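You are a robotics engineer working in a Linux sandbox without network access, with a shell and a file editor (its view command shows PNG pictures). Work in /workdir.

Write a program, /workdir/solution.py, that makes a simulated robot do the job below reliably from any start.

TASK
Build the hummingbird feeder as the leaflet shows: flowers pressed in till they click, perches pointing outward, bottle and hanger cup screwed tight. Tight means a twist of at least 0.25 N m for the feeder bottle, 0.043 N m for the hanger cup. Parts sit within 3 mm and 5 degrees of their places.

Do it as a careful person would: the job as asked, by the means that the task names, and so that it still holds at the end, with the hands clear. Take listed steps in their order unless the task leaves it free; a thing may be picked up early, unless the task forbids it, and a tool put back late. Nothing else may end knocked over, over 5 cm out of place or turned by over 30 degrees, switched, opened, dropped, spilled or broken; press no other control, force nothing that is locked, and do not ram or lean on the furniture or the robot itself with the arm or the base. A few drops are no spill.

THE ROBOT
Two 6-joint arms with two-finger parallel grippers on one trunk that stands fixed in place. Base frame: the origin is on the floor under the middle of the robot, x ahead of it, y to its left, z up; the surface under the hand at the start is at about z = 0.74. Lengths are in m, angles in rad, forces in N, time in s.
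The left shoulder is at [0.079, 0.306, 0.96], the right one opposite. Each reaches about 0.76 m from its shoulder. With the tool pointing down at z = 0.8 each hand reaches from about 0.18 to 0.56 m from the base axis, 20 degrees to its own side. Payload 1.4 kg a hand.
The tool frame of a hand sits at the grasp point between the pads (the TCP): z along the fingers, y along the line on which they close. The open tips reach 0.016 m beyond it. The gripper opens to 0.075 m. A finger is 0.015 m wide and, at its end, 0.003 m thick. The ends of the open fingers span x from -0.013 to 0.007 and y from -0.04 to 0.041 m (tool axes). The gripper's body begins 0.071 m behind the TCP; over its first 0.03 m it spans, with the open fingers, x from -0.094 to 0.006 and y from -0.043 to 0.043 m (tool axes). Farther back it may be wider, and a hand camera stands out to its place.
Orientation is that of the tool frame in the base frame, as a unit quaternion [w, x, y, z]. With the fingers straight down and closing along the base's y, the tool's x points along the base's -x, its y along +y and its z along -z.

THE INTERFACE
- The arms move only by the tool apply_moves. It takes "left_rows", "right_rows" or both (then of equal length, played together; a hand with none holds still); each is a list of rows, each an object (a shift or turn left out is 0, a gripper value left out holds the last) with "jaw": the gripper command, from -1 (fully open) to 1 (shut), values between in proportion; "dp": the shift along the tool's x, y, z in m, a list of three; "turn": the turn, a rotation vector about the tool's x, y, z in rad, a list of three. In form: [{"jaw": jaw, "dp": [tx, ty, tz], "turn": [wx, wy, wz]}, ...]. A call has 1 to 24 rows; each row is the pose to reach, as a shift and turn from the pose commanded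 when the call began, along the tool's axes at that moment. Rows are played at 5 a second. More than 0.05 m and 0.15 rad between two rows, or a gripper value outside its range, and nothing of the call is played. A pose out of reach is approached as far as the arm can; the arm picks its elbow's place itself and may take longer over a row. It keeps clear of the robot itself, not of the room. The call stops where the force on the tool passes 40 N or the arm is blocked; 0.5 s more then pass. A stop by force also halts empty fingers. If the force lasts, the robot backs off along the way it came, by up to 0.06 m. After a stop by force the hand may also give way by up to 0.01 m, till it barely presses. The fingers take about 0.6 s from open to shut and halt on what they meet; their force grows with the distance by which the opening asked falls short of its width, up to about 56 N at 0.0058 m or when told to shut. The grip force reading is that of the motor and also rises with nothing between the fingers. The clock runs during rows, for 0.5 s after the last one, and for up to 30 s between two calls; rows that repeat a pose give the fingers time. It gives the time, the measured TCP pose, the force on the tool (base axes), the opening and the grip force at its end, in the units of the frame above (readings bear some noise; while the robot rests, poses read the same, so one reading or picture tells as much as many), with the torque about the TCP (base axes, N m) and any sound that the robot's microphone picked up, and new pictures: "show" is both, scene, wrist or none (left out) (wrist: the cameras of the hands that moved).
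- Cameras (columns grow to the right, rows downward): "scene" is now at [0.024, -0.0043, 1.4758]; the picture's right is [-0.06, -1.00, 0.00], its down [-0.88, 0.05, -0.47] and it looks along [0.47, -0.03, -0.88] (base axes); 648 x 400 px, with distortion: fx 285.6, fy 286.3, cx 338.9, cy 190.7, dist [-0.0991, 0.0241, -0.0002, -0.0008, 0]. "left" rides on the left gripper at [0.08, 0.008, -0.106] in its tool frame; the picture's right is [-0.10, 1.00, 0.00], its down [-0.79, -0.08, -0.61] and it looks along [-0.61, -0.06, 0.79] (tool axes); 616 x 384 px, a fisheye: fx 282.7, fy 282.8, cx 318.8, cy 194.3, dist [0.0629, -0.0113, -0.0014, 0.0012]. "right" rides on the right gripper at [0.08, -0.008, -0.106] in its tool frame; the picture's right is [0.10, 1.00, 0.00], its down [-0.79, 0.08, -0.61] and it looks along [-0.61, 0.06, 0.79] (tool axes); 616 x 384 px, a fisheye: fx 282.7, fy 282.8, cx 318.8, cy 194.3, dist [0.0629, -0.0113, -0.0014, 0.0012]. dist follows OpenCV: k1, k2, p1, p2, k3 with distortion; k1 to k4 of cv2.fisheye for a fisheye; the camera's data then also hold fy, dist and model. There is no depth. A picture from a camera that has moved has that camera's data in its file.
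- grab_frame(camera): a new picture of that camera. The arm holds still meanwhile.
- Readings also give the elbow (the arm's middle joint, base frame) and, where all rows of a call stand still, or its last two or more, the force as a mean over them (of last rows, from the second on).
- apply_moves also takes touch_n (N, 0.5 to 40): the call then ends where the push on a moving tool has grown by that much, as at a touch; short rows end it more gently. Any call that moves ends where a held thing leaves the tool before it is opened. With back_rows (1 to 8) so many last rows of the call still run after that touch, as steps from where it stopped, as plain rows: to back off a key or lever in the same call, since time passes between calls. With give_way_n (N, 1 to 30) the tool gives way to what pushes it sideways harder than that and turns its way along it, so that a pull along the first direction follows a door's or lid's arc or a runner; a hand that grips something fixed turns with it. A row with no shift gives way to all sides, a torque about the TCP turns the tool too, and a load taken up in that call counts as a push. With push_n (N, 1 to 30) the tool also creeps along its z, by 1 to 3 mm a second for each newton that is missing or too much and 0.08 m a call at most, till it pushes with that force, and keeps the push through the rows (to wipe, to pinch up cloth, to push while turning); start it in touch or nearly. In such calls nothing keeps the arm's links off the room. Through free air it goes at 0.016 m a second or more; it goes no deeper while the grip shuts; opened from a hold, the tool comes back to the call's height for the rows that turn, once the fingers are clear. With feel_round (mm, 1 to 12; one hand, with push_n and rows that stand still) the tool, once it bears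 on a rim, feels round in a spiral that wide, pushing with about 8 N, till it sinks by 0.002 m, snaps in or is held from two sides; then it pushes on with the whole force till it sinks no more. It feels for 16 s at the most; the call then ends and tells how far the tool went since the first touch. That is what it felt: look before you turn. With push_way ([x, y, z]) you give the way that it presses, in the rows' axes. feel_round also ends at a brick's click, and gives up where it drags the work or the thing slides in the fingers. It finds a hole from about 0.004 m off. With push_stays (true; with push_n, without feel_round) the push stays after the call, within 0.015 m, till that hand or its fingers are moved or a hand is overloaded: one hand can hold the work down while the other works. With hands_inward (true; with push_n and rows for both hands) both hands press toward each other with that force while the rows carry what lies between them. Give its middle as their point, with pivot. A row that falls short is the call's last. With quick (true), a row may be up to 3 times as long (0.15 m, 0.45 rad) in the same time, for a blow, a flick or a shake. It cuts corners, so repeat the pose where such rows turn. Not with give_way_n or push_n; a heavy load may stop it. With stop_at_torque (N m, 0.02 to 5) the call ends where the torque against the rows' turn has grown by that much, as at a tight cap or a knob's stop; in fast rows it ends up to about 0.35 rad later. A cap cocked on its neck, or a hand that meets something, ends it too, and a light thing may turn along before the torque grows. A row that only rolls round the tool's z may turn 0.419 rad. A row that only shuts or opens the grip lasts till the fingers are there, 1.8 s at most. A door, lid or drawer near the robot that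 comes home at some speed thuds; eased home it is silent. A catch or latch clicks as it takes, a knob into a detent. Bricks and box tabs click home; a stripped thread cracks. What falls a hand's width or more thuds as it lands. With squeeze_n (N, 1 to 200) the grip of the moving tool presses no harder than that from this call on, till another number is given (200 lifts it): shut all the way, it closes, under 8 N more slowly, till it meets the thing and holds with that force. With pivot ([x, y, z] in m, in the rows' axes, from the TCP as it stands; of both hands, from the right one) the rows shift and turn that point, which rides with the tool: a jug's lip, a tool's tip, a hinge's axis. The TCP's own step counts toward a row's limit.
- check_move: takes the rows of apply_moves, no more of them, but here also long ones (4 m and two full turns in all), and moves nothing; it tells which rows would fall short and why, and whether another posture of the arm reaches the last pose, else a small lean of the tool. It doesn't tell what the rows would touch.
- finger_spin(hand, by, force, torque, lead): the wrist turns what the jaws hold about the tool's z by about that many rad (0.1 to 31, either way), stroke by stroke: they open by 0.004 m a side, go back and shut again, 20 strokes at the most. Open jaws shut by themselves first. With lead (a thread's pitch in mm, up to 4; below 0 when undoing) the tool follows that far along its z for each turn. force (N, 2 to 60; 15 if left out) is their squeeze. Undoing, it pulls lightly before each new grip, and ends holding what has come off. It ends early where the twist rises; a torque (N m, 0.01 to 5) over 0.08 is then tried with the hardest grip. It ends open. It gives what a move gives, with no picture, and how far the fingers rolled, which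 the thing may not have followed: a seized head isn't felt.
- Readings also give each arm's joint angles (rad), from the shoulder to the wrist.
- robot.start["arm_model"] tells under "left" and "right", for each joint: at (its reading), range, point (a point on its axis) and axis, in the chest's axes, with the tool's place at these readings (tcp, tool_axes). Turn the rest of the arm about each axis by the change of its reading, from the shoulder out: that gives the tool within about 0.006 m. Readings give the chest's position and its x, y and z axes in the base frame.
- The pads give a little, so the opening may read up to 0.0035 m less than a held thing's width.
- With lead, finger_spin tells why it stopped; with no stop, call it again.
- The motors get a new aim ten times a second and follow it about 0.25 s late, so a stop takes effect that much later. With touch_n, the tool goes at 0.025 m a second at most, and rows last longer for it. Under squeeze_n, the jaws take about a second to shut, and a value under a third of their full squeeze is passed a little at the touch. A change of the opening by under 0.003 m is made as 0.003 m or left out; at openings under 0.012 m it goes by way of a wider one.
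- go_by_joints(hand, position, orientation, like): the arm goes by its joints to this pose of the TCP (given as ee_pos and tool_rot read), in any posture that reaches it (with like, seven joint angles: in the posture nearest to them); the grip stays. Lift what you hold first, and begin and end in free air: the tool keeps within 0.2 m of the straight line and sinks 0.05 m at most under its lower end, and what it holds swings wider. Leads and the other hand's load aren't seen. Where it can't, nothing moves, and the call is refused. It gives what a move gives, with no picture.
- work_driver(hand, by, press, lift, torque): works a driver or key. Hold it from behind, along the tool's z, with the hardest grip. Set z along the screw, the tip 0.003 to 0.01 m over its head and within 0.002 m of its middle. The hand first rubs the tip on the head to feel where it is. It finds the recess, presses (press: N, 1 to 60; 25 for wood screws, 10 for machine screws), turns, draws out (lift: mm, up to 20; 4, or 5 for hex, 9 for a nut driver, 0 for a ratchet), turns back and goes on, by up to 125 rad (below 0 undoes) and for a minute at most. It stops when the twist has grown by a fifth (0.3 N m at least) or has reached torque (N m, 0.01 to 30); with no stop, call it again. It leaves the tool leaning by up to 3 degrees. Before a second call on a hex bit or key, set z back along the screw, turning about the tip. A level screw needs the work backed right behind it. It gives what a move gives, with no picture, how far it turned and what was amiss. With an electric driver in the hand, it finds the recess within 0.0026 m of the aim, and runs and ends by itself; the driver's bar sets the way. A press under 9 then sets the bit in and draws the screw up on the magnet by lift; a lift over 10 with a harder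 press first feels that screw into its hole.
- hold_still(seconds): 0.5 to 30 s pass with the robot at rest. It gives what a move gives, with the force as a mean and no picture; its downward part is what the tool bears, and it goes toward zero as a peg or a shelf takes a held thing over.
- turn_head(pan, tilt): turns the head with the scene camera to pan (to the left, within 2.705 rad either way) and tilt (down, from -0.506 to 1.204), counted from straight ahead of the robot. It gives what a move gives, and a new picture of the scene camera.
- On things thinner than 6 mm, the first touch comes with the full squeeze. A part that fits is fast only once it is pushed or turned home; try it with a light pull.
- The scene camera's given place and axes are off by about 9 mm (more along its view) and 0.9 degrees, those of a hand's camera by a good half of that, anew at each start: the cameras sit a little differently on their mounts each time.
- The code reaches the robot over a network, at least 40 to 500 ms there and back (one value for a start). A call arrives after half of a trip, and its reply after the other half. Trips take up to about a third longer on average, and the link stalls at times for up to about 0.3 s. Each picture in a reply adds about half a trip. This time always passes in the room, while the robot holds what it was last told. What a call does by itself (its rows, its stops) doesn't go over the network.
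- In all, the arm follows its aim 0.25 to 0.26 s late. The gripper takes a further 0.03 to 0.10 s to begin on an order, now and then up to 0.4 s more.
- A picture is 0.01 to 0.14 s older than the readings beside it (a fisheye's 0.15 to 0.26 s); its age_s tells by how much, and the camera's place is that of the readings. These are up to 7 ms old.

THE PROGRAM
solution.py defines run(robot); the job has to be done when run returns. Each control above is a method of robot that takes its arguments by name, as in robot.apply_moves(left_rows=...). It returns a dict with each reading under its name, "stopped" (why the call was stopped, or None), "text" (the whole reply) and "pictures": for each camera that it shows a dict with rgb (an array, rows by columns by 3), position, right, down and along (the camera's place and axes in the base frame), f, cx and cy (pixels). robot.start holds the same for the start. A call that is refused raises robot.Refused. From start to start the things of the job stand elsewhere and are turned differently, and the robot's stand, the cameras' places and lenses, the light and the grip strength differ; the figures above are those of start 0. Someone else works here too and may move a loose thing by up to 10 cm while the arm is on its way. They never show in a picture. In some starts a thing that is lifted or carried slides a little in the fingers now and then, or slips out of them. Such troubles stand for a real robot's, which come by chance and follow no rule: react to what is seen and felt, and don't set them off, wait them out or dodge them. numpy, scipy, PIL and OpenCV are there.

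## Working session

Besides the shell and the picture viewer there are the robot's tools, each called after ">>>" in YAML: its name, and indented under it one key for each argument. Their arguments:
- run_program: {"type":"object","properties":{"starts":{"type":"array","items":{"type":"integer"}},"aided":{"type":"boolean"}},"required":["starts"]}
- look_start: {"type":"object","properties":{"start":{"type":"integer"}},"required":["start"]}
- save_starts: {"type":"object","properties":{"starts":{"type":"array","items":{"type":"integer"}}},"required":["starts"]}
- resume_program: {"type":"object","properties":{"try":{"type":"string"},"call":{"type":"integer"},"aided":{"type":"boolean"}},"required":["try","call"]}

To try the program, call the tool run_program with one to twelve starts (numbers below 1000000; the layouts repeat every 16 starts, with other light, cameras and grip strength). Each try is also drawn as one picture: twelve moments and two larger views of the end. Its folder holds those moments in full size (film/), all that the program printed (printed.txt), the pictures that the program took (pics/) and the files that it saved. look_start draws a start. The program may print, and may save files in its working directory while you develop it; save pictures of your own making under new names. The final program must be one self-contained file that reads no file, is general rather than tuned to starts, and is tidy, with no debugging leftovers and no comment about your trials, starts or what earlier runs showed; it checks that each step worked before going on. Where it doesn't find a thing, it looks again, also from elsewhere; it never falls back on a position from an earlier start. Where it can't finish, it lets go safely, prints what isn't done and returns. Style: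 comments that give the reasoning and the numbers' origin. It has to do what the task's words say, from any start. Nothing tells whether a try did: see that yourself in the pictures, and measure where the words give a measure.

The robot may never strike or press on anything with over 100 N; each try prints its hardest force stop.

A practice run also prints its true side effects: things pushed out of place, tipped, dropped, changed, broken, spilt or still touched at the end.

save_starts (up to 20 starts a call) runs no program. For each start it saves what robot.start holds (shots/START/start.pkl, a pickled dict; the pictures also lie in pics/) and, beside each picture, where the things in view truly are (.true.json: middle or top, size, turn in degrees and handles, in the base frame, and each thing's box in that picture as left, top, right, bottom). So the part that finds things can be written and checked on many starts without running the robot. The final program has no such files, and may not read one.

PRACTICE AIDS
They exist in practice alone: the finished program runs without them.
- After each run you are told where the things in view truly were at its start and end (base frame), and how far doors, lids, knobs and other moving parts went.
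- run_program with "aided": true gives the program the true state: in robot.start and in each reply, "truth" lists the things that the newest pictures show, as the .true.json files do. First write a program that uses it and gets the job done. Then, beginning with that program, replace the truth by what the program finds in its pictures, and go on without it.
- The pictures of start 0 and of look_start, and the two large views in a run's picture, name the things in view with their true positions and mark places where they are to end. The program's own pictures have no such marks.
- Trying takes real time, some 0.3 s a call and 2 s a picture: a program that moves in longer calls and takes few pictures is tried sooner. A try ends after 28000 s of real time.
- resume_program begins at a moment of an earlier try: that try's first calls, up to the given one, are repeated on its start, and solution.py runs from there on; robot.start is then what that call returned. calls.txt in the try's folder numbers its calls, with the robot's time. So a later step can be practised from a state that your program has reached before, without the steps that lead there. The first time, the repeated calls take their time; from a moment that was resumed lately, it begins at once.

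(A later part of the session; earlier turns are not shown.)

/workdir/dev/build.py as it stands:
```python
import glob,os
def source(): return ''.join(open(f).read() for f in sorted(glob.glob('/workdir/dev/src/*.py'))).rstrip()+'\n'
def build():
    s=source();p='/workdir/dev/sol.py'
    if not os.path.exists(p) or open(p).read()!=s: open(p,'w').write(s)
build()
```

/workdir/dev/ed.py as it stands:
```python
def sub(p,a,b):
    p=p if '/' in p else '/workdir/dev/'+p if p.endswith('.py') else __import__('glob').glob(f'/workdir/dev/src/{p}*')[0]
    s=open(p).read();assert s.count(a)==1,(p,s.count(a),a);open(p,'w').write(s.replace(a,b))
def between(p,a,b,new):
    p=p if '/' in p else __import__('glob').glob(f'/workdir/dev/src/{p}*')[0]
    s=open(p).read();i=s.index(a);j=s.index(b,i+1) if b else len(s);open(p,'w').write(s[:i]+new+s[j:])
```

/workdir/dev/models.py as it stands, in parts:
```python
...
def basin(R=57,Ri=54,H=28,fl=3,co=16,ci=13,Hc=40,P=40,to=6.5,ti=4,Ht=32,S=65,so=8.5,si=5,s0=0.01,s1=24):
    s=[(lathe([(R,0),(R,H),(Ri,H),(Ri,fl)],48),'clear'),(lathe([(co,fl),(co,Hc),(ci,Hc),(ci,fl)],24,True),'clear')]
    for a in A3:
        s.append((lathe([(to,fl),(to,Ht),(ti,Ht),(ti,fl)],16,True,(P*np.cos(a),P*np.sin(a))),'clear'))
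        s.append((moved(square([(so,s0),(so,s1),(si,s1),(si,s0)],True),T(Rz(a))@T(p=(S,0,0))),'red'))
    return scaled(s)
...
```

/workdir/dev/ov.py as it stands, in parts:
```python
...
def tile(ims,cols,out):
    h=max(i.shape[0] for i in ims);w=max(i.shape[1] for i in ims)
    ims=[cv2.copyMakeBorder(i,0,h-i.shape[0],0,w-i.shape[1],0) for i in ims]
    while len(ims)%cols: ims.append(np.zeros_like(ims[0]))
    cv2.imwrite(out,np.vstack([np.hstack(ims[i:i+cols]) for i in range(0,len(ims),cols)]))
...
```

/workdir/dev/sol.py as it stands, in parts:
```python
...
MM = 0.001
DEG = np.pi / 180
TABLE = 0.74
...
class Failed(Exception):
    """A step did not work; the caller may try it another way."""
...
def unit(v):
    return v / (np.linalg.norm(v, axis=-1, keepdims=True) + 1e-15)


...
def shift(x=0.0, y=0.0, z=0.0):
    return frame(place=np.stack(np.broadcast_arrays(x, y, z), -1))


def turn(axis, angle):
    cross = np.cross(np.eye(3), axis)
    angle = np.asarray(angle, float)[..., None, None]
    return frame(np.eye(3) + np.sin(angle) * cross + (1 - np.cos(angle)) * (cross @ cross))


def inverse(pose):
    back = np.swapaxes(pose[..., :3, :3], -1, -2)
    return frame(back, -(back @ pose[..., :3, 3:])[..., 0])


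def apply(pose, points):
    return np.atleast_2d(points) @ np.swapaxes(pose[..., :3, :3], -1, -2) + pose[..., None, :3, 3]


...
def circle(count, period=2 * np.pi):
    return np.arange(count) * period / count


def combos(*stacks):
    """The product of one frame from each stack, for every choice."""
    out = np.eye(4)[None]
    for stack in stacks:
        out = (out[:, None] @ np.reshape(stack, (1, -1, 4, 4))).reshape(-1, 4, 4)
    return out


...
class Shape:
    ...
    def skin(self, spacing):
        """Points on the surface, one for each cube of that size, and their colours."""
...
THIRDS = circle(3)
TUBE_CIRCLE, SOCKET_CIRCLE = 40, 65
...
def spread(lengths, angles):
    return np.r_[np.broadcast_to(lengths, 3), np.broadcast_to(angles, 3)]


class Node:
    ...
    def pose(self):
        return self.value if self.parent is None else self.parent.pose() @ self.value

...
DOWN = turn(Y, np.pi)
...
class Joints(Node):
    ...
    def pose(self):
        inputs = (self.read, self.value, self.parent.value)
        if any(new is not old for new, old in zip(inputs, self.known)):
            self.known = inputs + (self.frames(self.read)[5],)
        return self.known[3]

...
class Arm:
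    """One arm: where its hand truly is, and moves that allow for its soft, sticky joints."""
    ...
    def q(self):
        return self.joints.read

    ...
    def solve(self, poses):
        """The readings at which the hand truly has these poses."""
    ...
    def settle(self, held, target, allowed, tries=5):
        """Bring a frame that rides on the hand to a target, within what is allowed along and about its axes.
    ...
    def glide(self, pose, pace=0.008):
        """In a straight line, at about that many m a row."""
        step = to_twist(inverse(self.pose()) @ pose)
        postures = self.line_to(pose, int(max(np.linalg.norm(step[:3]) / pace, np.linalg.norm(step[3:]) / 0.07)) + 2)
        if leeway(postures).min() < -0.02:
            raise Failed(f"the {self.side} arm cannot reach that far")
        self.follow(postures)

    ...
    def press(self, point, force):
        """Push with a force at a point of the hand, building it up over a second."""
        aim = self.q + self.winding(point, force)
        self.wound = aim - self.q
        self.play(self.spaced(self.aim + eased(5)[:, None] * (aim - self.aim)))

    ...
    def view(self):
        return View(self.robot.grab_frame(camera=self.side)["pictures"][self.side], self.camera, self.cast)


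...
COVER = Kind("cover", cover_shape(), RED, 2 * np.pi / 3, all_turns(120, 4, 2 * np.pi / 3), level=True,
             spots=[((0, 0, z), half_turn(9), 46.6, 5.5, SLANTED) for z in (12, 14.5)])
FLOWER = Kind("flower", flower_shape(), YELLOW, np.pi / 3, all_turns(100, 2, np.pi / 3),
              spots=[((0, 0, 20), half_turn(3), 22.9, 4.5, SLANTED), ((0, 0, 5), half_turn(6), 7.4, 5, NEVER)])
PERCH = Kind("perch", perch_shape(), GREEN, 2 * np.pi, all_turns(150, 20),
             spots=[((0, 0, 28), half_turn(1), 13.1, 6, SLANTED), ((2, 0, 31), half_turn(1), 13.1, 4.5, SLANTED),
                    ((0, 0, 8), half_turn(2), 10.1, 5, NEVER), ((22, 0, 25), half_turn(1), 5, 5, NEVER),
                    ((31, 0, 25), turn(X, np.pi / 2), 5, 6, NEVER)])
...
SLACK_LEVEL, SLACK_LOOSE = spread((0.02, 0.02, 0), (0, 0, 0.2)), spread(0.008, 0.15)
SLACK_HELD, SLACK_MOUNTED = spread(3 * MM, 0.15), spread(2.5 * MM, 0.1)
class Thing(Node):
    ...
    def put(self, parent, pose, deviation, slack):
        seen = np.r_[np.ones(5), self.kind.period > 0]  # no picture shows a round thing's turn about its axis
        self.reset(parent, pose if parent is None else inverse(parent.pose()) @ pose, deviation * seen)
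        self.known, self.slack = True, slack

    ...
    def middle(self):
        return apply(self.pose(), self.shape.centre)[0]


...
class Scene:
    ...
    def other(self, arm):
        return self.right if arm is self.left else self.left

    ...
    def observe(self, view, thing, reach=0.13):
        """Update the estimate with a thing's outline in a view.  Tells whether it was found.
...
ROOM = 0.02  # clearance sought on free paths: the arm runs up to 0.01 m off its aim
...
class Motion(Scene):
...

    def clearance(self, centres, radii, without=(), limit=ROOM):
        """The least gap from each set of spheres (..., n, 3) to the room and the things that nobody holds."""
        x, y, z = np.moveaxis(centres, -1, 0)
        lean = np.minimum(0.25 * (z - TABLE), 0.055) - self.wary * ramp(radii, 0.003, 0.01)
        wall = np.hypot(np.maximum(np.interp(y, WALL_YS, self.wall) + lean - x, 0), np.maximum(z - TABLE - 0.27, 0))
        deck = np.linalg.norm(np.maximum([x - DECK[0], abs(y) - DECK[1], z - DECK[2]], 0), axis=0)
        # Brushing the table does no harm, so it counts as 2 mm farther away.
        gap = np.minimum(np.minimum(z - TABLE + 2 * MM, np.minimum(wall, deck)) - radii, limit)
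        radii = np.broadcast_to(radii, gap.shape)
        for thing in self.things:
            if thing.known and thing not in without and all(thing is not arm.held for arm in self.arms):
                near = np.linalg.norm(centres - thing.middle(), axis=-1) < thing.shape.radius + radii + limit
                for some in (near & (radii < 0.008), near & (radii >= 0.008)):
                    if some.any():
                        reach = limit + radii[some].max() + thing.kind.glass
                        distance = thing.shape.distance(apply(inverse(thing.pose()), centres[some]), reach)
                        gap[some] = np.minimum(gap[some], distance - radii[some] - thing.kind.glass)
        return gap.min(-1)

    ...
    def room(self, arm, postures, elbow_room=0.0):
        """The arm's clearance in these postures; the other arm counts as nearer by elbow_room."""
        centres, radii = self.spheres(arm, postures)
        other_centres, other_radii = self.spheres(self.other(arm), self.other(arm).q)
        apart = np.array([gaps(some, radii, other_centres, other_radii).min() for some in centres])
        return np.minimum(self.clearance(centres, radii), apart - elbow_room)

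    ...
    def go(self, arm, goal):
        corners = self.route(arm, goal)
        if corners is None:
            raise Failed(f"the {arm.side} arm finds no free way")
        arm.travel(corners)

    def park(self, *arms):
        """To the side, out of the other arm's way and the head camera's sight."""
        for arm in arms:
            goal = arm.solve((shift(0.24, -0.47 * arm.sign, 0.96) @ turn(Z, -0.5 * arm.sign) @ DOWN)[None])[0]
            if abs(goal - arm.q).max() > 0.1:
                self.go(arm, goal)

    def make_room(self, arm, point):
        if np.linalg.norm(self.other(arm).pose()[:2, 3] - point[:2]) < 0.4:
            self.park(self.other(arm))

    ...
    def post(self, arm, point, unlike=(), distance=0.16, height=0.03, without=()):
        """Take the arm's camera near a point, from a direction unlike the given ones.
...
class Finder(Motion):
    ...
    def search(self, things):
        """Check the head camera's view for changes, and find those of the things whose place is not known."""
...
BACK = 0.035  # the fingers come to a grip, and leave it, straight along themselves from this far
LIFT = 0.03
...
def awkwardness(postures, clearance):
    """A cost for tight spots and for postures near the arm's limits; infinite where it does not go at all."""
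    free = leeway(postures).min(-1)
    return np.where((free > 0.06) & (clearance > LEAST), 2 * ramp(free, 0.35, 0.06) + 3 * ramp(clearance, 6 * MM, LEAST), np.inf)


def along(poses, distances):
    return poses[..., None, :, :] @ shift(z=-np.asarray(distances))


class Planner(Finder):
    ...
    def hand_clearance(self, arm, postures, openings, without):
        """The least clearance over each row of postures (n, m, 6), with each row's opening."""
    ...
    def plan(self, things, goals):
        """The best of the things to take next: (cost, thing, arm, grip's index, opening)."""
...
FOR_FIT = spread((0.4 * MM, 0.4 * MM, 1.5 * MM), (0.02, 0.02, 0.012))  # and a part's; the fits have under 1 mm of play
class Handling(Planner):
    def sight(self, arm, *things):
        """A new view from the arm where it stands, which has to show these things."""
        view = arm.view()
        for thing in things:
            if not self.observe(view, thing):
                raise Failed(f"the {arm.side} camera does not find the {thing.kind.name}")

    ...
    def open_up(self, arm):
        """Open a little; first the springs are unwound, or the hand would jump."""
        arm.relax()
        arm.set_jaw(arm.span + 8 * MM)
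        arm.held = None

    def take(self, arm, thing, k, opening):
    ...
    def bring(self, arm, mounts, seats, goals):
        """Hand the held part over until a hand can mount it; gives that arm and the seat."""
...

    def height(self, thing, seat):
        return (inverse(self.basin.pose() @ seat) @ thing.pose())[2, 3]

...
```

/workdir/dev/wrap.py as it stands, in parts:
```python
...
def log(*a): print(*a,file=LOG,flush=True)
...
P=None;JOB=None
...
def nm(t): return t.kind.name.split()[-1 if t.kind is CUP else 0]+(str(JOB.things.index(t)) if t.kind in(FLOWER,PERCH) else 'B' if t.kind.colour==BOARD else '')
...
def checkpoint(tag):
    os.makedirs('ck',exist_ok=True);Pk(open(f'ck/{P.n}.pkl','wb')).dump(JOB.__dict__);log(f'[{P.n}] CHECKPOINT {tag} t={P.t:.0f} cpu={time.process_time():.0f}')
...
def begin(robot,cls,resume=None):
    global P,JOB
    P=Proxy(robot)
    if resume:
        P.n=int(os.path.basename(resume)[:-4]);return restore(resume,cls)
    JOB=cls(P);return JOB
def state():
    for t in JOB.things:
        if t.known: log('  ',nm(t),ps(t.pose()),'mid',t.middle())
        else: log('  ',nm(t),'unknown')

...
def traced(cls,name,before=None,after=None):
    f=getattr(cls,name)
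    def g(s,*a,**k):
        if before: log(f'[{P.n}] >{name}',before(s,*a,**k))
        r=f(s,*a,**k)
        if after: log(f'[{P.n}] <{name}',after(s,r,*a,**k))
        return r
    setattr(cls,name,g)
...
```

```bash
cd /workdir/runs/014_start11; awk '/CHECKPOINT survey/{f=1} f' log.txt | cut -c1-210 | head -120
```

```text
[107] CHECKPOINT survey t=290 cpu=39
   basin (416.8 38.5 1.2 | yaw -48.6 tilt 0.1) mid [0.422 0.032 0.761]
   cover (323.3 226.8 1.0 | yaw 100.3 tilt 0.0) mid [0.323 0.227 0.75 ]
   bottle (213.5 -271.6 31.1 | yaw -10.4 tilt 89.4) mid [ 0.235 -0.201  0.772]
   cup (294.1 -268.3 24.8 | yaw -48.4 tilt 89.8) mid [ 0.279 -0.293  0.765]
   flower4 (260.7 51.9 -2.1 | yaw 156.4 tilt 2.0) mid [0.261 0.052 0.75 ]
   perch5 (230.5 -120.2 2.6 | yaw 140.7 tilt 36.4) mid [ 0.214 -0.106  0.748]
   flower6 (291.5 106.5 0.1 | yaw 109.8 tilt 1.3) mid [0.292 0.107 0.752]
   perch7 (471.7 -422.0 2.0 | yaw -173.7 tilt 35.7) mid [ 0.45  -0.424  0.747]
   flower8 (351.3 335.4 1.0 | yaw 176.9 tilt 1.1) mid [0.352 0.336 0.753]
   perch9 (399.6 -184.7 9.3 | yaw 71.8 tilt 1.6) mid [ 0.404 -0.17   0.766]
   bottleB (315.9 -164.9 0.0 | yaw -90.5 tilt 0.2) mid [ 0.316 -0.165  0.755]
   flowerB (447.2 290.5 -1.1 | yaw 89.9 tilt 0.1) mid [0.447 0.29  0.75 ]
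   perchB (440.0 -234.6 -0.7 | yaw -88.8 tilt 0.1) mid [ 0.44  -0.235  0.754]
[107] >take left cover (323.3 226.8 1.0 | yaw 100.3 tilt 0.0) k64 w47 at [-0.   0.  23.8] z [ 0.  0. -1.] open 63 tilt 0
[113] obs L cover ok sup 0.88 n 408 rel [1.4 -0.8 0.2 mm -0.0 -0.1 0.0 deg] own 0.1 0.0s
[118] settle l ok 4 [-2.4 2.6 -1.4 mm -0.5 -0.2 -0.1 deg] -> [0.1 0.7 0.4 mm -0.4 0.1 -0.1 deg]
[119] obs L cover ok sup 0.83 n 418 rel [0.2 0.3 0.5 mm 0.1 -0.0 0.0 deg] own 0.0 0.0s
[122] settle l ok 2 [-1.6 2.6 -1.8 mm -0.6 -0.1 0.1 deg] -> [-0.3 0.5 -0.3 mm -0.4 -0.1 0.1 deg]
[126] obs L cover ok sup 0.87 n 413 rel [0.8 0.9 0.5 mm 0.0 0.1 0.0 deg] own 1.3 0.1s
[126] <take width 45.2 grip off [0.0 -0.1 -0.5 mm -0.4 -0.3 0.1 deg]
[126] CHECKPOINT held t=326 cpu=40
[126] >insert left seat [ 0.  0. 26.] basin (416.8 38.6 1.2 | yaw -48.6 tilt 0.1)
[128] obs L basin ok sup 0.78 n 178 rel [-0.4 1.9 0.2 mm 0.0 -0.0 0.1 deg] own 0.0 0.1s
[129] FAILED the right arm finds no place to look from
[130] obs L basin ok sup 0.80 n 186 rel [-0.3 0.3 -0.1 mm -0.1 0.0 -0.1 deg] own 0.0 0.1s
[130] obs L cover ok sup 0.87 n 406 rel [-0.0 0.0 -0.0 mm 0.1 0.1 -0.1 deg] own 0.0 0.1s
[130] <watch 1/1 in basin (-2.5 -1.0 41.9 | yaw 119.9 tilt 0.6) sd [0.1 0.1 0.2 mm 0.3 0.2 0.2 deg]
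[131] settle l ok 1 [-0.4 -2.6 -0.3 mm -0.6 0.1 0.1 deg] -> [0.0 -0.4 -0.2 mm -0.0 0.1 -0.1 deg]
[132] obs L basin ok sup 0.78 n 173 rel [-0.0 -0.2 0.1 mm -0.1 -0.1 0.0 deg] own 0.0 0.1s
[132] obs L cover ok sup 0.86 n 408 rel [-0.0 0.0 -0.0 mm 0.1 0.0 -0.0 deg] own 0.0 0.1s
[132] <watch 1/1 in basin (-0.3 -0.1 41.7 | yaw 120.1 tilt 0.2) sd [0.1 0.1 0.2 mm 0.2 0.2 0.1 deg]
[136] settle l NO 4 [-0.1 -0.3 -2.1 mm -0.1 0.1 -0.1 deg] -> [0.4 0.6 1.7 mm 0.2 -0.0 -0.0 deg]
[140] settle l NO 4 [0.4 0.6 -1.0 mm 0.2 -0.0 -0.0 deg] -> [0.3 0.7 -1.2 mm -0.0 0.1 -0.0 deg]
[142] settle l ok 2 [0.3 0.7 -3.9 mm -0.0 0.1 -0.0 deg] -> [0.3 0.3 0.4 mm -0.3 0.1 -0.0 deg]
[146] settle l ok 4 [0.3 0.3 -2.3 mm -0.3 0.1 -0.0 deg] -> [0.1 -0.0 0.7 mm -0.1 0.0 0.0 deg]
[147] settle l ok 1 [0.1 -0.0 -2.0 mm -0.1 0.0 0.0 deg] -> [0.1 0.3 -0.9 mm -0.1 0.0 0.0 deg]
[149] settle l ok 2 [0.1 0.3 -3.6 mm -0.1 0.0 0.0 deg] -> [0.1 0.3 -0.4 mm -0.2 0.1 0.0 deg]
[150] obs L basin ok sup 0.81 n 352 rel [-0.3 0.4 0.7 mm 0.1 0.2 -0.0 deg] own 0.0 0.1s
[150] obs L cover ok sup 0.88 n 328 rel [-0.0 -0.0 -0.0 mm -0.0 0.1 -0.0 deg] own 0.0 0.1s
[150] <watch 1/1 in basin (0.6 -0.3 25.7 | yaw 120.0 tilt 0.1) sd [0.1 0.1 0.2 mm 0.2 0.2 0.1 deg]
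[150] CHECKPOINT in t=360 cpu=41
[151] <press [-0. -0. -6.] z 48.8 F [1.0, -1.6, 6.3] w 45.2
[155] obs L basin ok sup 0.70 0.69 n 386 rel [-0.4 -0.3 0.6 mm 0.0 0.1 -0.1 deg] own 0.0 0.3s
[155] obs L cover ok sup 0.88 n 319 rel [0.1 -0.5 0.5 mm 0.1 0.2 -0.1 deg] own 0.6 0.1s
[155] <watch 1/1 in basin (0.7 -0.3 25.9 | yaw 119.9 tilt 0.4) sd [0.1 0.1 0.3 mm 0.3 0.3 0.3 deg]
[155] CHECKPOINT done t=368 cpu=41
[155] >take left flower8 (351.2 335.4 0.8 | yaw 176.9 tilt 1.1) k120 w23 at [ 0.  -0.  30.3] z [-0.  0. -1.] open 39 tilt 1
[158] obs L flower8 ok sup 0.80 n 86 rel [0.7 -1.7 -1.3 mm -0.8 -0.4 -0.2 deg] own 1.3 0.0s
[163] settle l ok 4 [-0.8 1.9 -1.4 mm -0.3 -0.3 -0.3 deg] -> [0.6 -0.6 0.4 mm 0.0 -0.0 -0.1 deg]
[164] obs L flower8 ok sup 0.86 n 85 rel [0.4 -0.3 1.0 mm 0.0 0.3 -0.1 deg] own 0.4 0.0s
[166] settle l ok 1 [-0.8 2.6 -0.8 mm -0.4 0.0 0.1 deg] -> [-0.3 -0.3 -1.2 mm 0.3 0.0 -0.1 deg]
[170] obs L flower8 ok sup 0.75 0.82 n 83 rel [0.0 0.1 -0.6 mm -0.3 -0.2 -0.2 deg] own 0.6 0.1s
[170] <take width 24.1 grip off [-0.5 -0.1 -0.6 mm 0.3 0.4 0.1 deg]
[170] CHECKPOINT held t=395 cpu=44
[170] >insert left seat [-20.     34.641  16.5  ] basin (416.8 38.4 1.2 | yaw -48.6 tilt 0.1)
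[173] obs L basin ok sup 0.83 n 510 rel [1.1 -1.3 -0.1 mm -0.1 -0.0 -0.1 deg] own 0.0 0.1s
[174] FAILED the right arm finds no place to look from
[175] obs L basin ok sup 0.85 n 535 rel [-0.1 0.2 0.1 mm -0.0 0.1 -0.0 deg] own 0.0 0.1s
[175] obs L flower8 ok sup 0.84 n 83 rel [-0.3 0.2 -0.2 mm 0.4 0.6 0.0 deg] own 0.4 0.0s
[175] <watch 1/1 in basin (-21.7 34.0 34.4 | yaw -0.2 tilt 1.0) sd [0.3 0.4 0.4 mm 0.7 0.7 0.4 deg]
[176] settle l ok 1 [1.7 0.6 0.8 mm -0.2 -0.9 0.2 deg] -> [0.1 -0.1 0.9 mm -0.4 -0.6 -0.1 deg]
[177] obs L basin ok sup 0.83 n 535 rel [0.1 -0.0 0.1 mm -0.0 0.0 0.0 deg] own 0.0 0.2s
[177] obs L flower8 ok sup 0.83 n 83 rel [-0.1 0.2 -0.2 mm 0.2 0.2 -0.1 deg] own 0.3 0.1s
[177] <watch 1/1 in basin (-20.4 35.0 34.1 | yaw -0.0 tilt 1.0) sd [0.2 0.3 0.3 mm 0.5 0.6 0.4 deg]
[177] settle l ok 0 [0.4 -0.3 -0.9 mm -0.6 -0.8 0.0 deg] -> [0.4 -0.3 -0.9 mm -0.6 -0.8 0.0 deg]
[181] settle l ok 4 [0.4 -0.4 -3.6 mm -0.6 -0.8 0.0 deg] -> [0.3 0.3 0.1 mm 0.2 -0.6 -0.0 deg]
[182] settle l ok 1 [0.3 0.3 -2.7 mm 0.2 -0.6 -0.0 deg] -> [-0.0 0.1 -1.1 mm 0.2 -0.6 0.1 deg]
[184] settle l ok 2 [0.0 0.1 -3.9 mm 0.2 -0.6 0.1 deg] -> [-0.4 -0.2 -0.4 mm 0.1 -0.6 0.0 deg]
[186] settle l ok 2 [-0.3 -0.2 -3.2 mm 0.1 -0.6 0.0 deg] -> [-0.3 -0.1 0.3 mm 0.1 -0.6 -0.0 deg]
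[188] settle l ok 2 [-0.3 -0.1 -2.5 mm 0.1 -0.6 -0.0 deg] -> [-0.1 -0.1 0.1 mm 0.1 -0.7 -0.0 deg]
[192] settle l NO 4 [-0.1 -0.1 -2.7 mm 0.1 -0.7 -0.0 deg] -> [-0.2 0.6 -1.6 mm 0.3 -0.6 -0.0 deg]
[193] obs L basin ok sup 0.83 n 576 rel [0.1 -1.1 -0.7 mm 0.0 0.1 0.0 deg] own 0.0 0.3s
[193] obs L flower8 ok sup 0.80 n 81 rel [-0.0 0.1 -0.0 mm 0.1 0.1 -0.0 deg] own 0.1 0.1s
[193] <watch 1/1 in basin (-19.9 35.2 18.8 | yaw -0.0 tilt 0.6) sd [0.2 0.3 0.3 mm 0.5 0.5 0.3 deg]
[193] CHECKPOINT in t=432 cpu=46
[194] <press [-0. -0. -8.] z 49.2 F [-0.4, 0.4, 6.9] w 23.9
[195] apply_moves: heard: snap
[195] <press [ -0.  -0. -12.] z 47.4 F [-1.4, 0.1, 10.5] w 23.9
[196] <press [ -0.  -0. -16.] z 46.6 F [0.0, 0.1, 15.7] w 23.9
[197] <press [ -0.  -0. -20.] z 45.6 F [-0.6, 0.6, 19.7] w 23.9
[198] <press [ -0.  -0. -24.] z 44.3 F [-0.3, -0.4, 23.3] w 23.9
[199] <press [ -0.  -0. -28.] z 42.5 F [0.4, 0.3, 27.2] w 23.9
[200] <press [ -0.  -0. -32.] z 35.3 F [-2.1, 0.7, 28.0] w 23.9
[204] obs L basin ok sup 0.81 n 504 rel [0.0 -0.4 1.3 mm -0.0 0.0 -0.0 deg] own 0.0 0.2s
[204] obs L flower8 ok sup 0.86 n 86 rel [0.3 0.3 2.7 mm 0.6 -1.8 0.1 deg] own 2.6 0.0s
[204] <watch 1/1 in basin (-19.4 35.0 18.9 | yaw -0.1 tilt 1.3) sd [0.5 0.5 0.6 mm 1.1 1.1 0.6 deg]
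[204] CHECKPOINT done t=451 cpu=46
[204] >take left flower6 (291.6 106.4 -0.0 | yaw 109.8 tilt 1.3) k73 w23 at [-0.  -0.  30.3] z [ 0.  0. -1.] open 39 tilt 1
[208] obs L flower6 ok sup 0.86 n 86 rel [0.9 0.4 -0.3 mm 0.3 -0.1 -0.0 deg] own 0.1 0.0s
[210] settle l ok 1 [-2.1 -1.1 -1.6 mm 0.1 -0.3 -0.0 deg] -> [-0.1 -0.4 -0.5 mm -0.0 0.1 -0.1 deg]
[211] obs L flower6 ok sup 0.85 n 84 rel [-0.0 -0.4 0.4 mm -0.2 -0.0 -0.0 deg] own 0.1 0.0s
[213] settle l ok 1 [-1.9 -0.8 -2.0 mm 0.1 -0.5 0.0 deg] -> [0.9 0.4 -0.6 mm -0.1 -0.1 -0.0 deg]
[217] obs L flower6 ok sup 0.83 n 84 rel [-0.1 0.4 -0.3 mm -1.1 -0.4 0.6 deg] own 0.5 0.0s
[217] <take width 23.9 grip off [1.6 -0.3 -0.5 mm -1.0 -0.9 -0.6 deg]
[217] CHECKPOINT held t=475 cpu=48
[217] >insert left seat [-20.    -34.641  16.5  ] basin (416.8 38.3 1.1 | yaw -48.7 tilt 0.1)
[219] obs L basin ok sup 0.88 n 461 rel [-0.8 -2.9 0.1 mm 0.0 0.2 -0.2 deg] own 0.0 0.2s
[220] FAILED the right arm finds no place to look from
[221] obs L basin ok sup 0.88 n 449 rel [-0.2 0.4 0.2 mm 0.1 0.0 0.0 deg] own 0.0 0.2s
[221] obs L flower6 ok sup 0.69 0.71 n 83 rel [-0.2 -0.2 -0.3 mm -0.2 0.1 0.2 deg] own 0.4 0.1s
[221] <watch 1/1 in basin (-21.1 -35.2 34.9 | yaw -179.5 tilt 0.1) sd [0.3 0.4 0.4 mm 0.7 0.7 0.5 deg]
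[222] settle l ok 1 [-1.1 -0.5 0.3 mm -0.1 0.0 -0.5 deg] -> [-0.3 0.2 0.7 mm 0.0 -0.2 -0.2 deg]
[223] obs L basin ok sup 0.88 n 456 rel [-0.1 0.5 0.2 mm 0.1 0.0 0.0 deg] own 0.0 0.2s
[223] obs L flower6 ok sup 0.72 0.71 n 83 rel [-0.1 -0.1 -0.1 mm -0.0 0.1 0.2 deg] own 0.2 0.1s
[223] <watch 1/1 in basin (-20.1 -34.8 34.2 | yaw -179.6 tilt 0.2) sd [0.3 0.3 0.3 mm 0.6 0.6 0.4 deg]
[223] settle l ok 0 [-0.1 -0.1 -1.0 mm -0.1 -0.2 -0.4 deg] -> [-0.1 -0.1 -1.0 mm -0.1 -0.2 -0.4 deg]
[227] settle l NO 4 [-0.1 -0.1 -3.7 mm -0.1 -0.2 -0.4 deg] -> [0.9 0.4 0.4 mm -0.0 -0.2 0.1 deg]
[229] settle l ok 2 [0.9 0.4 -2.3 mm -0.0 -0.2 0.1 deg] -> [0.3 0.2 -0.9 mm -0.0 -0.1 -0.1 deg]
[233] settle l NO 4 [0.3 0.2 -3.7 mm -0.0 -0.1 -0.1 deg] -> [-3.1 -0.5 6.0 mm -0.2 0.8 0.0 deg]
[234] settle l ok 1 [-3.2 -0.6 3.2 mm -0.2 0.8 0.0 deg] -> [-0.4 0.2 -0.6 mm -0.1 0.5 -0.0 deg]
[236] settle l ok 2 [-0.4 0.2 -3.4 mm -0.1 0.5 -0.0 deg] -> [-0.3 0.1 -0.1 mm -0.1 0.5 0.0 deg]
[240] settle l NO 4 [-0.4 0.1 -2.9 mm -0.1 0.5 0.0 deg] -> [-0.7 0.2 -1.6 mm -0.1 0.6 -0.1 deg]
[241] obs L basin ok sup 0.85 n 466 rel [-1.4 -0.9 -0.6 mm 0.0 0.2 -0.4 deg] own 0.0 0.2s
[241] obs L flower6 ok sup 0.73 0.72 n 82 rel [-0.0 -0.0 0.0 mm -0.2 0.2 -0.0 deg] own 0.1 0.1s
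[241] <watch 1/1 in basin (-19.1 -33.6 18.7 | yaw -179.6 tilt 0.2) sd [0.3 0.3 0.3 mm 0.5 0.6 0.4 deg]
[241] CHECKPOINT in t=509 cpu=50
[242] apply_moves: heard: snap
[242] <press [-0. -0. -8.] z 48.1 F [1.0, -0.3, 8.6] w 23.8
[243] <press [ -0.  -0. -12.] z 47.1 F [-0.4, 0.2, 11.1] w 23.8
```

View /workdir/runs/014_start11/film.png

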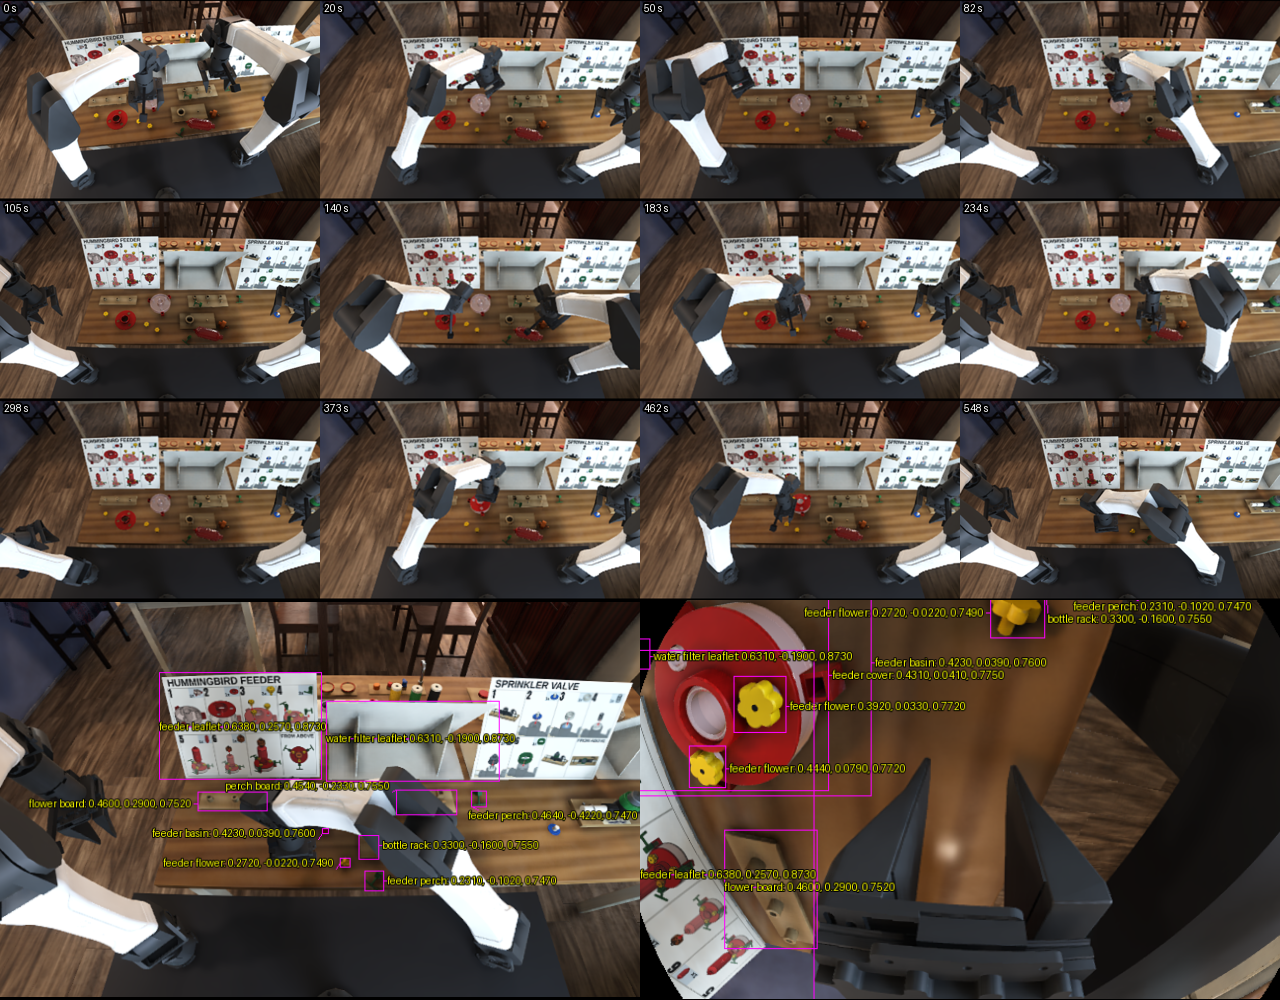

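```bash
cd /workdir/runs/014_start11; awk '/^\[243\]/{f=1} f' log.txt | cut -c1-210 | head -50; awk '/CHECKPOINT survey/{exit} 1' log.txt | grep -E "IDENT|FAILED|flower4|CHECK" | cut -c1-180; cd /workdir; python dev/ov.py 014 p257 p254 p208 p246
```

```text
[243] <press [ -0.  -0. -12.] z 47.1 F [-0.4, 0.2, 11.1] w 23.8
[244] <press [ -0.  -0. -16.] z 46.3 F [-1.4, 0.9, 15.3] w 23.8
[245] <press [ -0.  -0. -20.] z 45.1 F [0.0, -0.3, 19.6] w 23.8
[246] <press [ -0.  -0. -24.] z 42.4 F [-0.4, -0.4, 20.9] w 23.8
[247] <press [ -0.  -0. -28.] z 41.1 F [0.6, 0.0, 26.3] w 23.8
[248] <press [ -0.  -0. -32.] z 38.4 F [0.2, -0.8, 30.1] w 23.8
[252] obs L basin ok sup 0.88 n 463 rel [-0.9 -0.7 1.1 mm 0.0 0.0 -0.1 deg] own 0.0 0.2s
[252] obs L flower6 ok sup 0.84 n 85 rel [-0.2 -0.8 2.6 mm -1.9 -0.3 0.6 deg] own 2.6 0.0s
[252] <watch 1/1 in basin (-19.5 -33.3 17.9 | yaw -179.1 tilt 2.2) sd [0.4 0.5 0.6 mm 1.1 1.1 0.6 deg]
[252] CHECKPOINT done t=529 cpu=50
[252] >take right flower4 (260.7 51.8 -2.4 | yaw 156.3 tilt 2.1) k121 w23 at [ 0.  -0.  30.3] z [-0.  0. -1.] open 39 tilt 2
[258] obs R flower4 NO sup 0.00 0.00 0.35 0.42 n 86 rel [0.0 0.0 0.0 mm 0.0 0.0 0.0 deg] own 0.0 0.1s
[258] FAILED the right camera does not find the flower
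Traceback (most recent call last):
  File "solution.py", line 32, in run
    seat=install(job,[t for t in job.things if t.kind is kind and t.parent is None and t.known],combos(turn(Z,free),shift(r,0,z),turn(Z,circle(n))),mouth,forces)
  File "solution.py", line 7, in install
    job.take(arm,thing,k,op)
    ~~~~~~~~^^^^^^^^^^^^^^^^
  File "/workdir/dev/wrap.py", line 122, in g
    r=f(s,*a,**k)
  File "/workdir/dev/sol.py", line 1740, in take
    self.reach_for(arm, thing, grips.poses[k], opening)
    ~~~~~~~~~~~~~~^^^^^^^^^^^^^^^^^^^^^^^^^^^^^^^^^^^^^
  File "/workdir/dev/sol.py", line 1712, in reach_for
    self.sight(arm, thing)
    ~~~~~~~~~~^^^^^^^^^^^^
  File "/workdir/dev/sol.py", line 1704, in sight
    raise Failed(f"the {arm.side} camera does not find the {thing.kind.name}")
sol.Failed: the right camera does not find the flower

[35] CHECKPOINT cal t=95 cpu=11
[42] IDENT at [0.324 0.232] -> cover(320.3 229.8 -0.7 | yaw 100.0 tilt 0.0) [0.86 0.86 0.86 0.71 0.7  0.69] 2.4s
[48] IDENT at [ 0.228 -0.191] -> bottle(214.0 -270.5 32.2 | yaw 1.5 tilt 88.3) [0.61 0.58 0.53 0.49 0.49 0.4 ] 1.7s
[52] IDENT at [ 0.294 -0.305] -> cup(293.9 -267.3 25.5 | yaw -24.2 tilt 90.0) [0.78 0.76 0.75 0.62 0.57 0.55] 2.2s
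[57] IDENT at [0.354 0.349] -> flower8(350.3 333.9 1.8 | yaw 176.9 tilt 1.0) [0.89 0.89 0.89 0.89 0.88 0.88] 0.9s
[62] IDENT at [0.288 0.115] -> flower6(291.7 105.5 -2.0 | yaw 109.4 tilt 1.6) [0.85 0.85 0.83 0.83 0.83 0.83] 0.9s
[69] obs L flower4 ok sup 0.83 n 84 rel [0.5 -0.3 -0.2 mm -0.5 -1.7 0.5 deg] own 0.5 0.0s
[69] IDENT at [0.261 0.043] -> flower4(260.5 51.6 -2.6 | yaw 156.4 tilt 2.1) [0.82 0.82 0.82 0.8  0.8  0.8 ] 0.9s
[77] IDENT at [ 0.414 -0.155] -> perch9(400.6 -184.8 7.4 | yaw 71.9 tilt 2.2) [0.86 0.85 0.85 0.85 0.5  0.39] 2.7s
[82] IDENT at [ 0.456 -0.428] -> perch7(471.8 -421.6 0.7 | yaw -174.1 tilt 35.7) [0.85 0.85 0.85 0.84 0.83 0.83] 2.4s
[87] IDENT at [ 0.213 -0.101] -> perch5(229.9 -120.2 3.5 | yaw 141.0 tilt 36.5) [0.82 0.82 0.81 0.81 0.78 0.49] 2.6s
[91] IDENT at [ 0.439 -0.255] -> perchB(440.5 -235.1 -1.0 | yaw -88.6 tilt 0.1) [0.79 0.79 0.79 0.67 0.67 0.67] 2.4s
[95] IDENT at [0.458 0.275] -> flowerB(447.1 290.6 -1.2 | yaw 89.9 tilt 0.1) [0.82 0.82 0.81 0.42 0.42 0.42] 2.0s
[100] IDENT at [0.261 0.515] -> None [0.34 0.32 0.21 0.19 0.18 0.15] 0.7s
[103] IDENT at [0.261 0.515] -> None [0.26 0.24 0.18 0.17 0.17 0.16] 0.6s
[107] IDENT at [ 0.315 -0.157] -> bottleB(315.9 -164.9 0.0 | yaw -90.5 tilt 0.2) [0.75 0.75 0.74 0.66 0.65 0.65] 1.2s
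4
```

View /workdir/tmp/a.png

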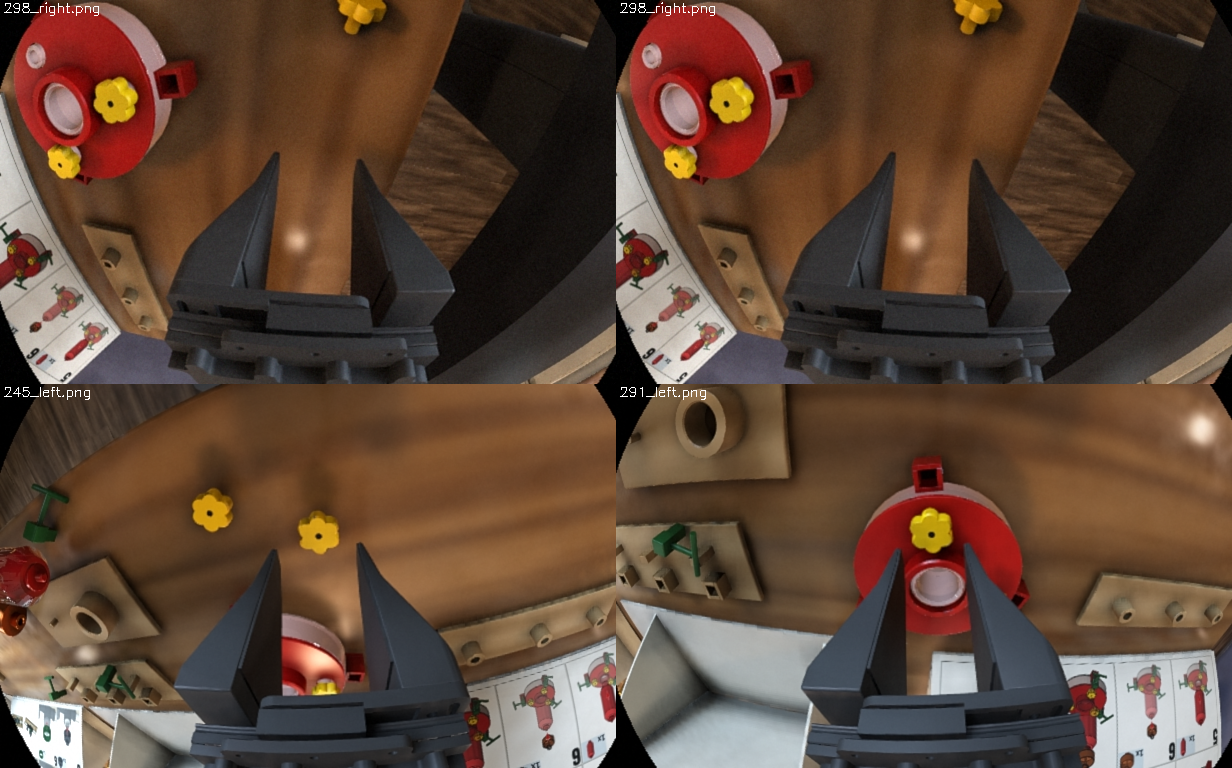

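```bash
cd /workdir
cd dev; python - <<'EOF'
from ed import *
between('85','    def height(self',None,'''    def lay_down(self, arm):
        """Put the held part on a free spot of the table, as low-lying as the grip allows."""
        thing = arm.held
        spots = combos(shift(self.edge + np.array([0.08, 0.14, 0.2])), shift(y=np.arange(-0.42, 0.43, 0.06)))
        spots = spots[[self.clearance(spot[None, :3, 3] + [0, 0, TABLE + 0.03], 0.0, limit=0.1) > 0.031 for spot in spots]]
        turns = combos(turn(Z, circle(8)), turn(Y, np.array([0, -30, 30, -60]) * DEG), turn(X, np.array([0, -30, 30]) * DEG), DOWN, thing.value)
        points = apply(turns, thing.shape.skin(8 * MM)[0])
        middles, heights = points.mean(1), points[..., 2].min(1) - thing.kind.glass
        parts = combos(spots, shift(-middles[:, 0], -middles[:, 1], TABLE + 2 * MM - heights) @ turns)
        hands = parts @ inverse(thing.value)
        postures = arm.solve(np.concatenate([along(hands, [0, BACK]), (shift(z=LIFT) @ hands)[:, None]], 1))
        costs = (awkwardness(postures, ROOM) + np.tile(middles[:, 2] - heights, len(spots)) / 0.004 + hands[:, 2, 2]
                 + np.linalg.norm(hands[:, :3, 3] - [0.38, -0.15 * arm.sign, TABLE], axis=1) / 0.1)
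        self.park(self.other(arm))
        for k in np.argsort(costs)[:min(600, np.isfinite(costs).sum())]:
            above = apply(parts[k], thing.shape.centre) * [1, 1, 0] + [0, 0, TABLE + 0.03]
            if (self.clearance(above, thing.shape.radius, limit=0.025, table=False) > 0.02
                    and self.hand_clearance(arm, postures[k][None], np.array([arm.span + 8 * MM]), [thing])[0] > 3 * MM):
                self.go(arm, postures[k, 2])
                arm.glide(hands[k], 0.005)
                return self.let_go(arm)
        raise Failed(f"there is no room to lay the {thing.kind.name} down")

    def let_go(self, arm):
        """Open the fingers and draw them back; what they held counts as loose."""
        thing = arm.held
        self.open_up(arm)
        if thing:
            thing.put(None, thing.pose(), spread(2 * MM, 0.05), SLACK_LOOSE)
        arm.glide(arm.pose() @ shift(z=-BACK), 0.005)

    def height(self, thing, seat):
        return (inverse(self.basin.pose() @ seat) @ thing.pose())[2, 3]

    def watch(self, arms, thing):
        """Views of a part and the basin from these arms; tells how many showed both."""
        views = [arm.view() for arm in arms]
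        return sum([all([self.observe(view, self.basin), self.observe(view, thing)]) for view in views])

    def spot(self, arm, point):
        """Post the other arm's camera across this one's line of sight, where it can; gives the arms that see."""
        try:
            self.post(self.other(arm), point, [unit(point - arm.camera.pose()[:3, 3])], 0.2, without=[self.basin])
        except Failed:
            return [arm]
        return [arm, self.other(arm)]

    def insert(self, arm, seat, mouth):
        """Lower the held part onto its seat.  mouth: the height over the seat at which the two first meet."""
        thing, watchers = arm.held, [arm]

        def at(height):
            return self.basin.pose() @ seat @ shift(z=height)

        self.make_room(arm, self.basin.middle())
        self.go(arm, arm.solve(at(mouth + 0.018)[None] @ inverse(thing.value))[0])
        self.sight(arm, self.basin)
        for attempt in range(4):
            arm.glide(at(mouth + 0.005) @ inverse(thing.value), 0.005)
            if attempt == 1:
                watchers = self.spot(arm, at(mouth)[:3, 3])
            if not self.watch(watchers, thing):
                continue
            arm.settle(thing.value, at(mouth + 0.003), FOR_FIT)
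            self.watch(watchers, thing)
            for height in np.linspace(mouth + 0.001, 0.001, int(mouth / 0.003) + 1):
                if self.height(thing, seat) > height - 0.001:
                    arm.settle(thing.value, at(height), FOR_FIT, 4)
                if self.height(thing, seat) > height + 0.003:
                    break
            self.watch(watchers, thing)
            if self.height(thing, seat) < mouth - 0.003:
                return watchers
            arm.glide(shift(z=0.012) @ arm.pose(), 0.005)
        raise Failed(f"the {thing.kind.name} does not go into its seat")


''')
sub('70','def clearance(self, centres, radii, without=(), limit=ROOM):','def clearance(self, centres, radii, without=(), limit=ROOM, table=True):')
sub('70','np.minimum(z - TABLE + 2 * MM, np.minimum(wall, deck))','np.minimum(z - TABLE + 2 * MM if table else 1, np.minimum(wall, deck))')
sub('85','''        spots = spots[[self.clearance(spot[None, :3, 3] + [0, 0, TABLE + 0.03], 0.0, limit=0.1) > 0.031 for spot in spots]]
''','''        spots = spots[self.clearance(spots[:, None, :3, 3] + [0, 0, TABLE + 0.02], thing.shape.radius, table=False) > 0.9 * ROOM]
''')
sub('85','''            above = apply(parts[k], thing.shape.centre) * [1, 1, 0] + [0, 0, TABLE + 0.03]
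            if (self.clearance(above, thing.shape.radius, limit=0.025, table=False) > 0.02
                    and self.hand_clearance(arm, postures[k][None], np.array([arm.span + 8 * MM]), [thing])[0] > 3 * MM):
''','''            if self.hand_clearance(arm, postures[k][None], np.array([arm.span + 8 * MM]), [thing])[0] > 3 * MM:
''')
open('src/90_job.py','w').write('''# ---------------------------------------------------------------- the job

class Step:
    """One part to mount.  seats: its poses in the basin's frame that are all the same place.
    mouth: how far over its seat it first meets the basin.  forces: the pushes (N) that it gets."""

    def __init__(self, name, kind, seats, mouth, forces=()):
        self.name, self.kind, self.seats, self.mouth, self.forces = name, kind, seats, mouth, forces


COVER_STEPS = [Step("cover", COVER, shift(z=0.026) @ turn(Z, THIRDS), 0.0126, [6])]
FLOWER_STEPS = [Step(f"flower {k + 1}", FLOWER, turn(Z, angle) @ shift(TUBE_CIRCLE * MM, 0, 0.0195) @ turn(Z, circle(12)), 0.0127,
                     [8, 13, 18, 23, 28]) for k, angle in enumerate(THIRDS)]
PERCH_STEPS = [Step(f"perch {k + 1}", PERCH, (turn(Z, angle) @ shift(SOCKET_CIRCLE * MM, 0, 0.0034))[None], 0.0188, [8, 14])
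               for k, angle in enumerate(THIRDS)]


class Job(Handling):
    def __init__(self, robot):
        super().__init__(robot)
        self.done = {}

    def recover(self):
        """After a mishap: empty hands, clear of everything, and lost parts marked as such."""
        for arm in self.arms:
            if arm.held and arm.width < arm.span - 4 * MM:
                arm.held.known, arm.held = False, None
            if arm.held:
                arm.glide(shift(z=LIFT) @ arm.pose(), 0.005)
                self.lay_down(arm)
            elif self.room(arm, arm.q[None])[0] < 0.5 * ROOM:
                arm.span = arm.width
                self.let_go(arm)

    def loose(self, kind):
        return [thing for thing in self.things if thing.kind is kind and thing not in self.done.values()]

    def fetch(self, steps):
        """Get a part for one of these steps into a hand that can mount it; gives the arm, the step and the seat."""
        things = self.loose(steps[0].kind)
        seats = np.concatenate([step.seats for step in steps])
        goals = self.goals(things[0], seats, self.arms)
        cost, *pick = self.plan([thing for thing in things if thing.known], goals)
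        if np.isinf(cost):
            raise Failed(f"there is no way to take and mount a {steps[0].kind.name}")
        thing, arm, k, opening = pick
        try:
            self.take(arm, thing, k, opening)
            arm, seat = self.bring(arm, np.isfinite(goals[arm][k]), seats, goals)
        except Failed:
            thing.failed.append((pick[1], k))
            raise
        return arm, min(steps, key=lambda step: np.linalg.norm(step.seats[0, :3, 3] - seat[:3, 3])), seat

    def mount(self, steps):
        arm, step, seat = self.fetch(steps)
        thing = arm.held
        watchers = self.insert(arm, seat, step.mouth)
        arm.heard = ""
        for force in step.forces:
            arm.press(thing.middle(), -force * Z)
            if "snap" in arm.heard:
                break
        self.let_go(arm)
        self.watch(watchers, thing)
        if abs(self.height(thing, seat)) > 3 * MM:
            raise Failed(f"the {thing.kind.name} is not on its seat")
        thing.put(self.basin, thing.pose(), spread(0.5 * MM, 0.02), SLACK_MOUNTED)
        self.done[step.name] = thing

    def work_through(self, steps):
        """These steps, in any order.  Tells whether all are done."""
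        mishaps = 0
        while mishaps < 8:
            left = [step for step in steps if step.name not in self.done]
            if not left:
                return True
            try:
                self.mount(left)
            except Failed:
                mishaps += 1
                self.recover()
                self.search(self.things)
        return False
''')
EOF
cat >> wrap.py <<'EOF'
FR=open('fr.pkl','ab')
_pl=Arm.play
def pl(s,aims,**o):
    q0,a0=s.q,s.aim
    try: _pl(s,aims,**o)
    finally: pickle.dump(dict(n=P.n,side=s.side,q0=q0,a0=a0,aims=np.array(aims),q=s.q,wound=s.wound,held=s.held and s.held.kind.name,F=P.last[s.side+'_force'],M=P.last[s.side+'_moment']),FR);FR.flush()
Arm.play=pl
traced(Handling,'lay_down',lambda s,a:f'{a.side} {nm(a.held)}')
traced(Job,'mount',None,lambda s,r,st:checkpoint('mounted '+list(s.done)[-1]))
traced(Job,'fetch',None,lambda s,r,st:checkpoint('held '+r[1].name))
EOF
cat > /workdir/solution.py <<'EOF'
import sys; sys.path.insert(0,'/workdir/dev')
from wrap import *
import wrap
def run(robot):
    job=begin(robot,Job,'/workdir/runs/014_start11/ck/252.pkl')
    job.done={'cover':job.cover,'flower 2':job.things[8],'flower 3':job.things[6]}
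    try:
        for steps in (FLOWER_STEPS,PERCH_STEPS):
            if not job.work_through(steps): break
        state()
    except Exception:
        log(traceback.format_exc()); print('EXC')
EOF
```

```text
(no output)
```

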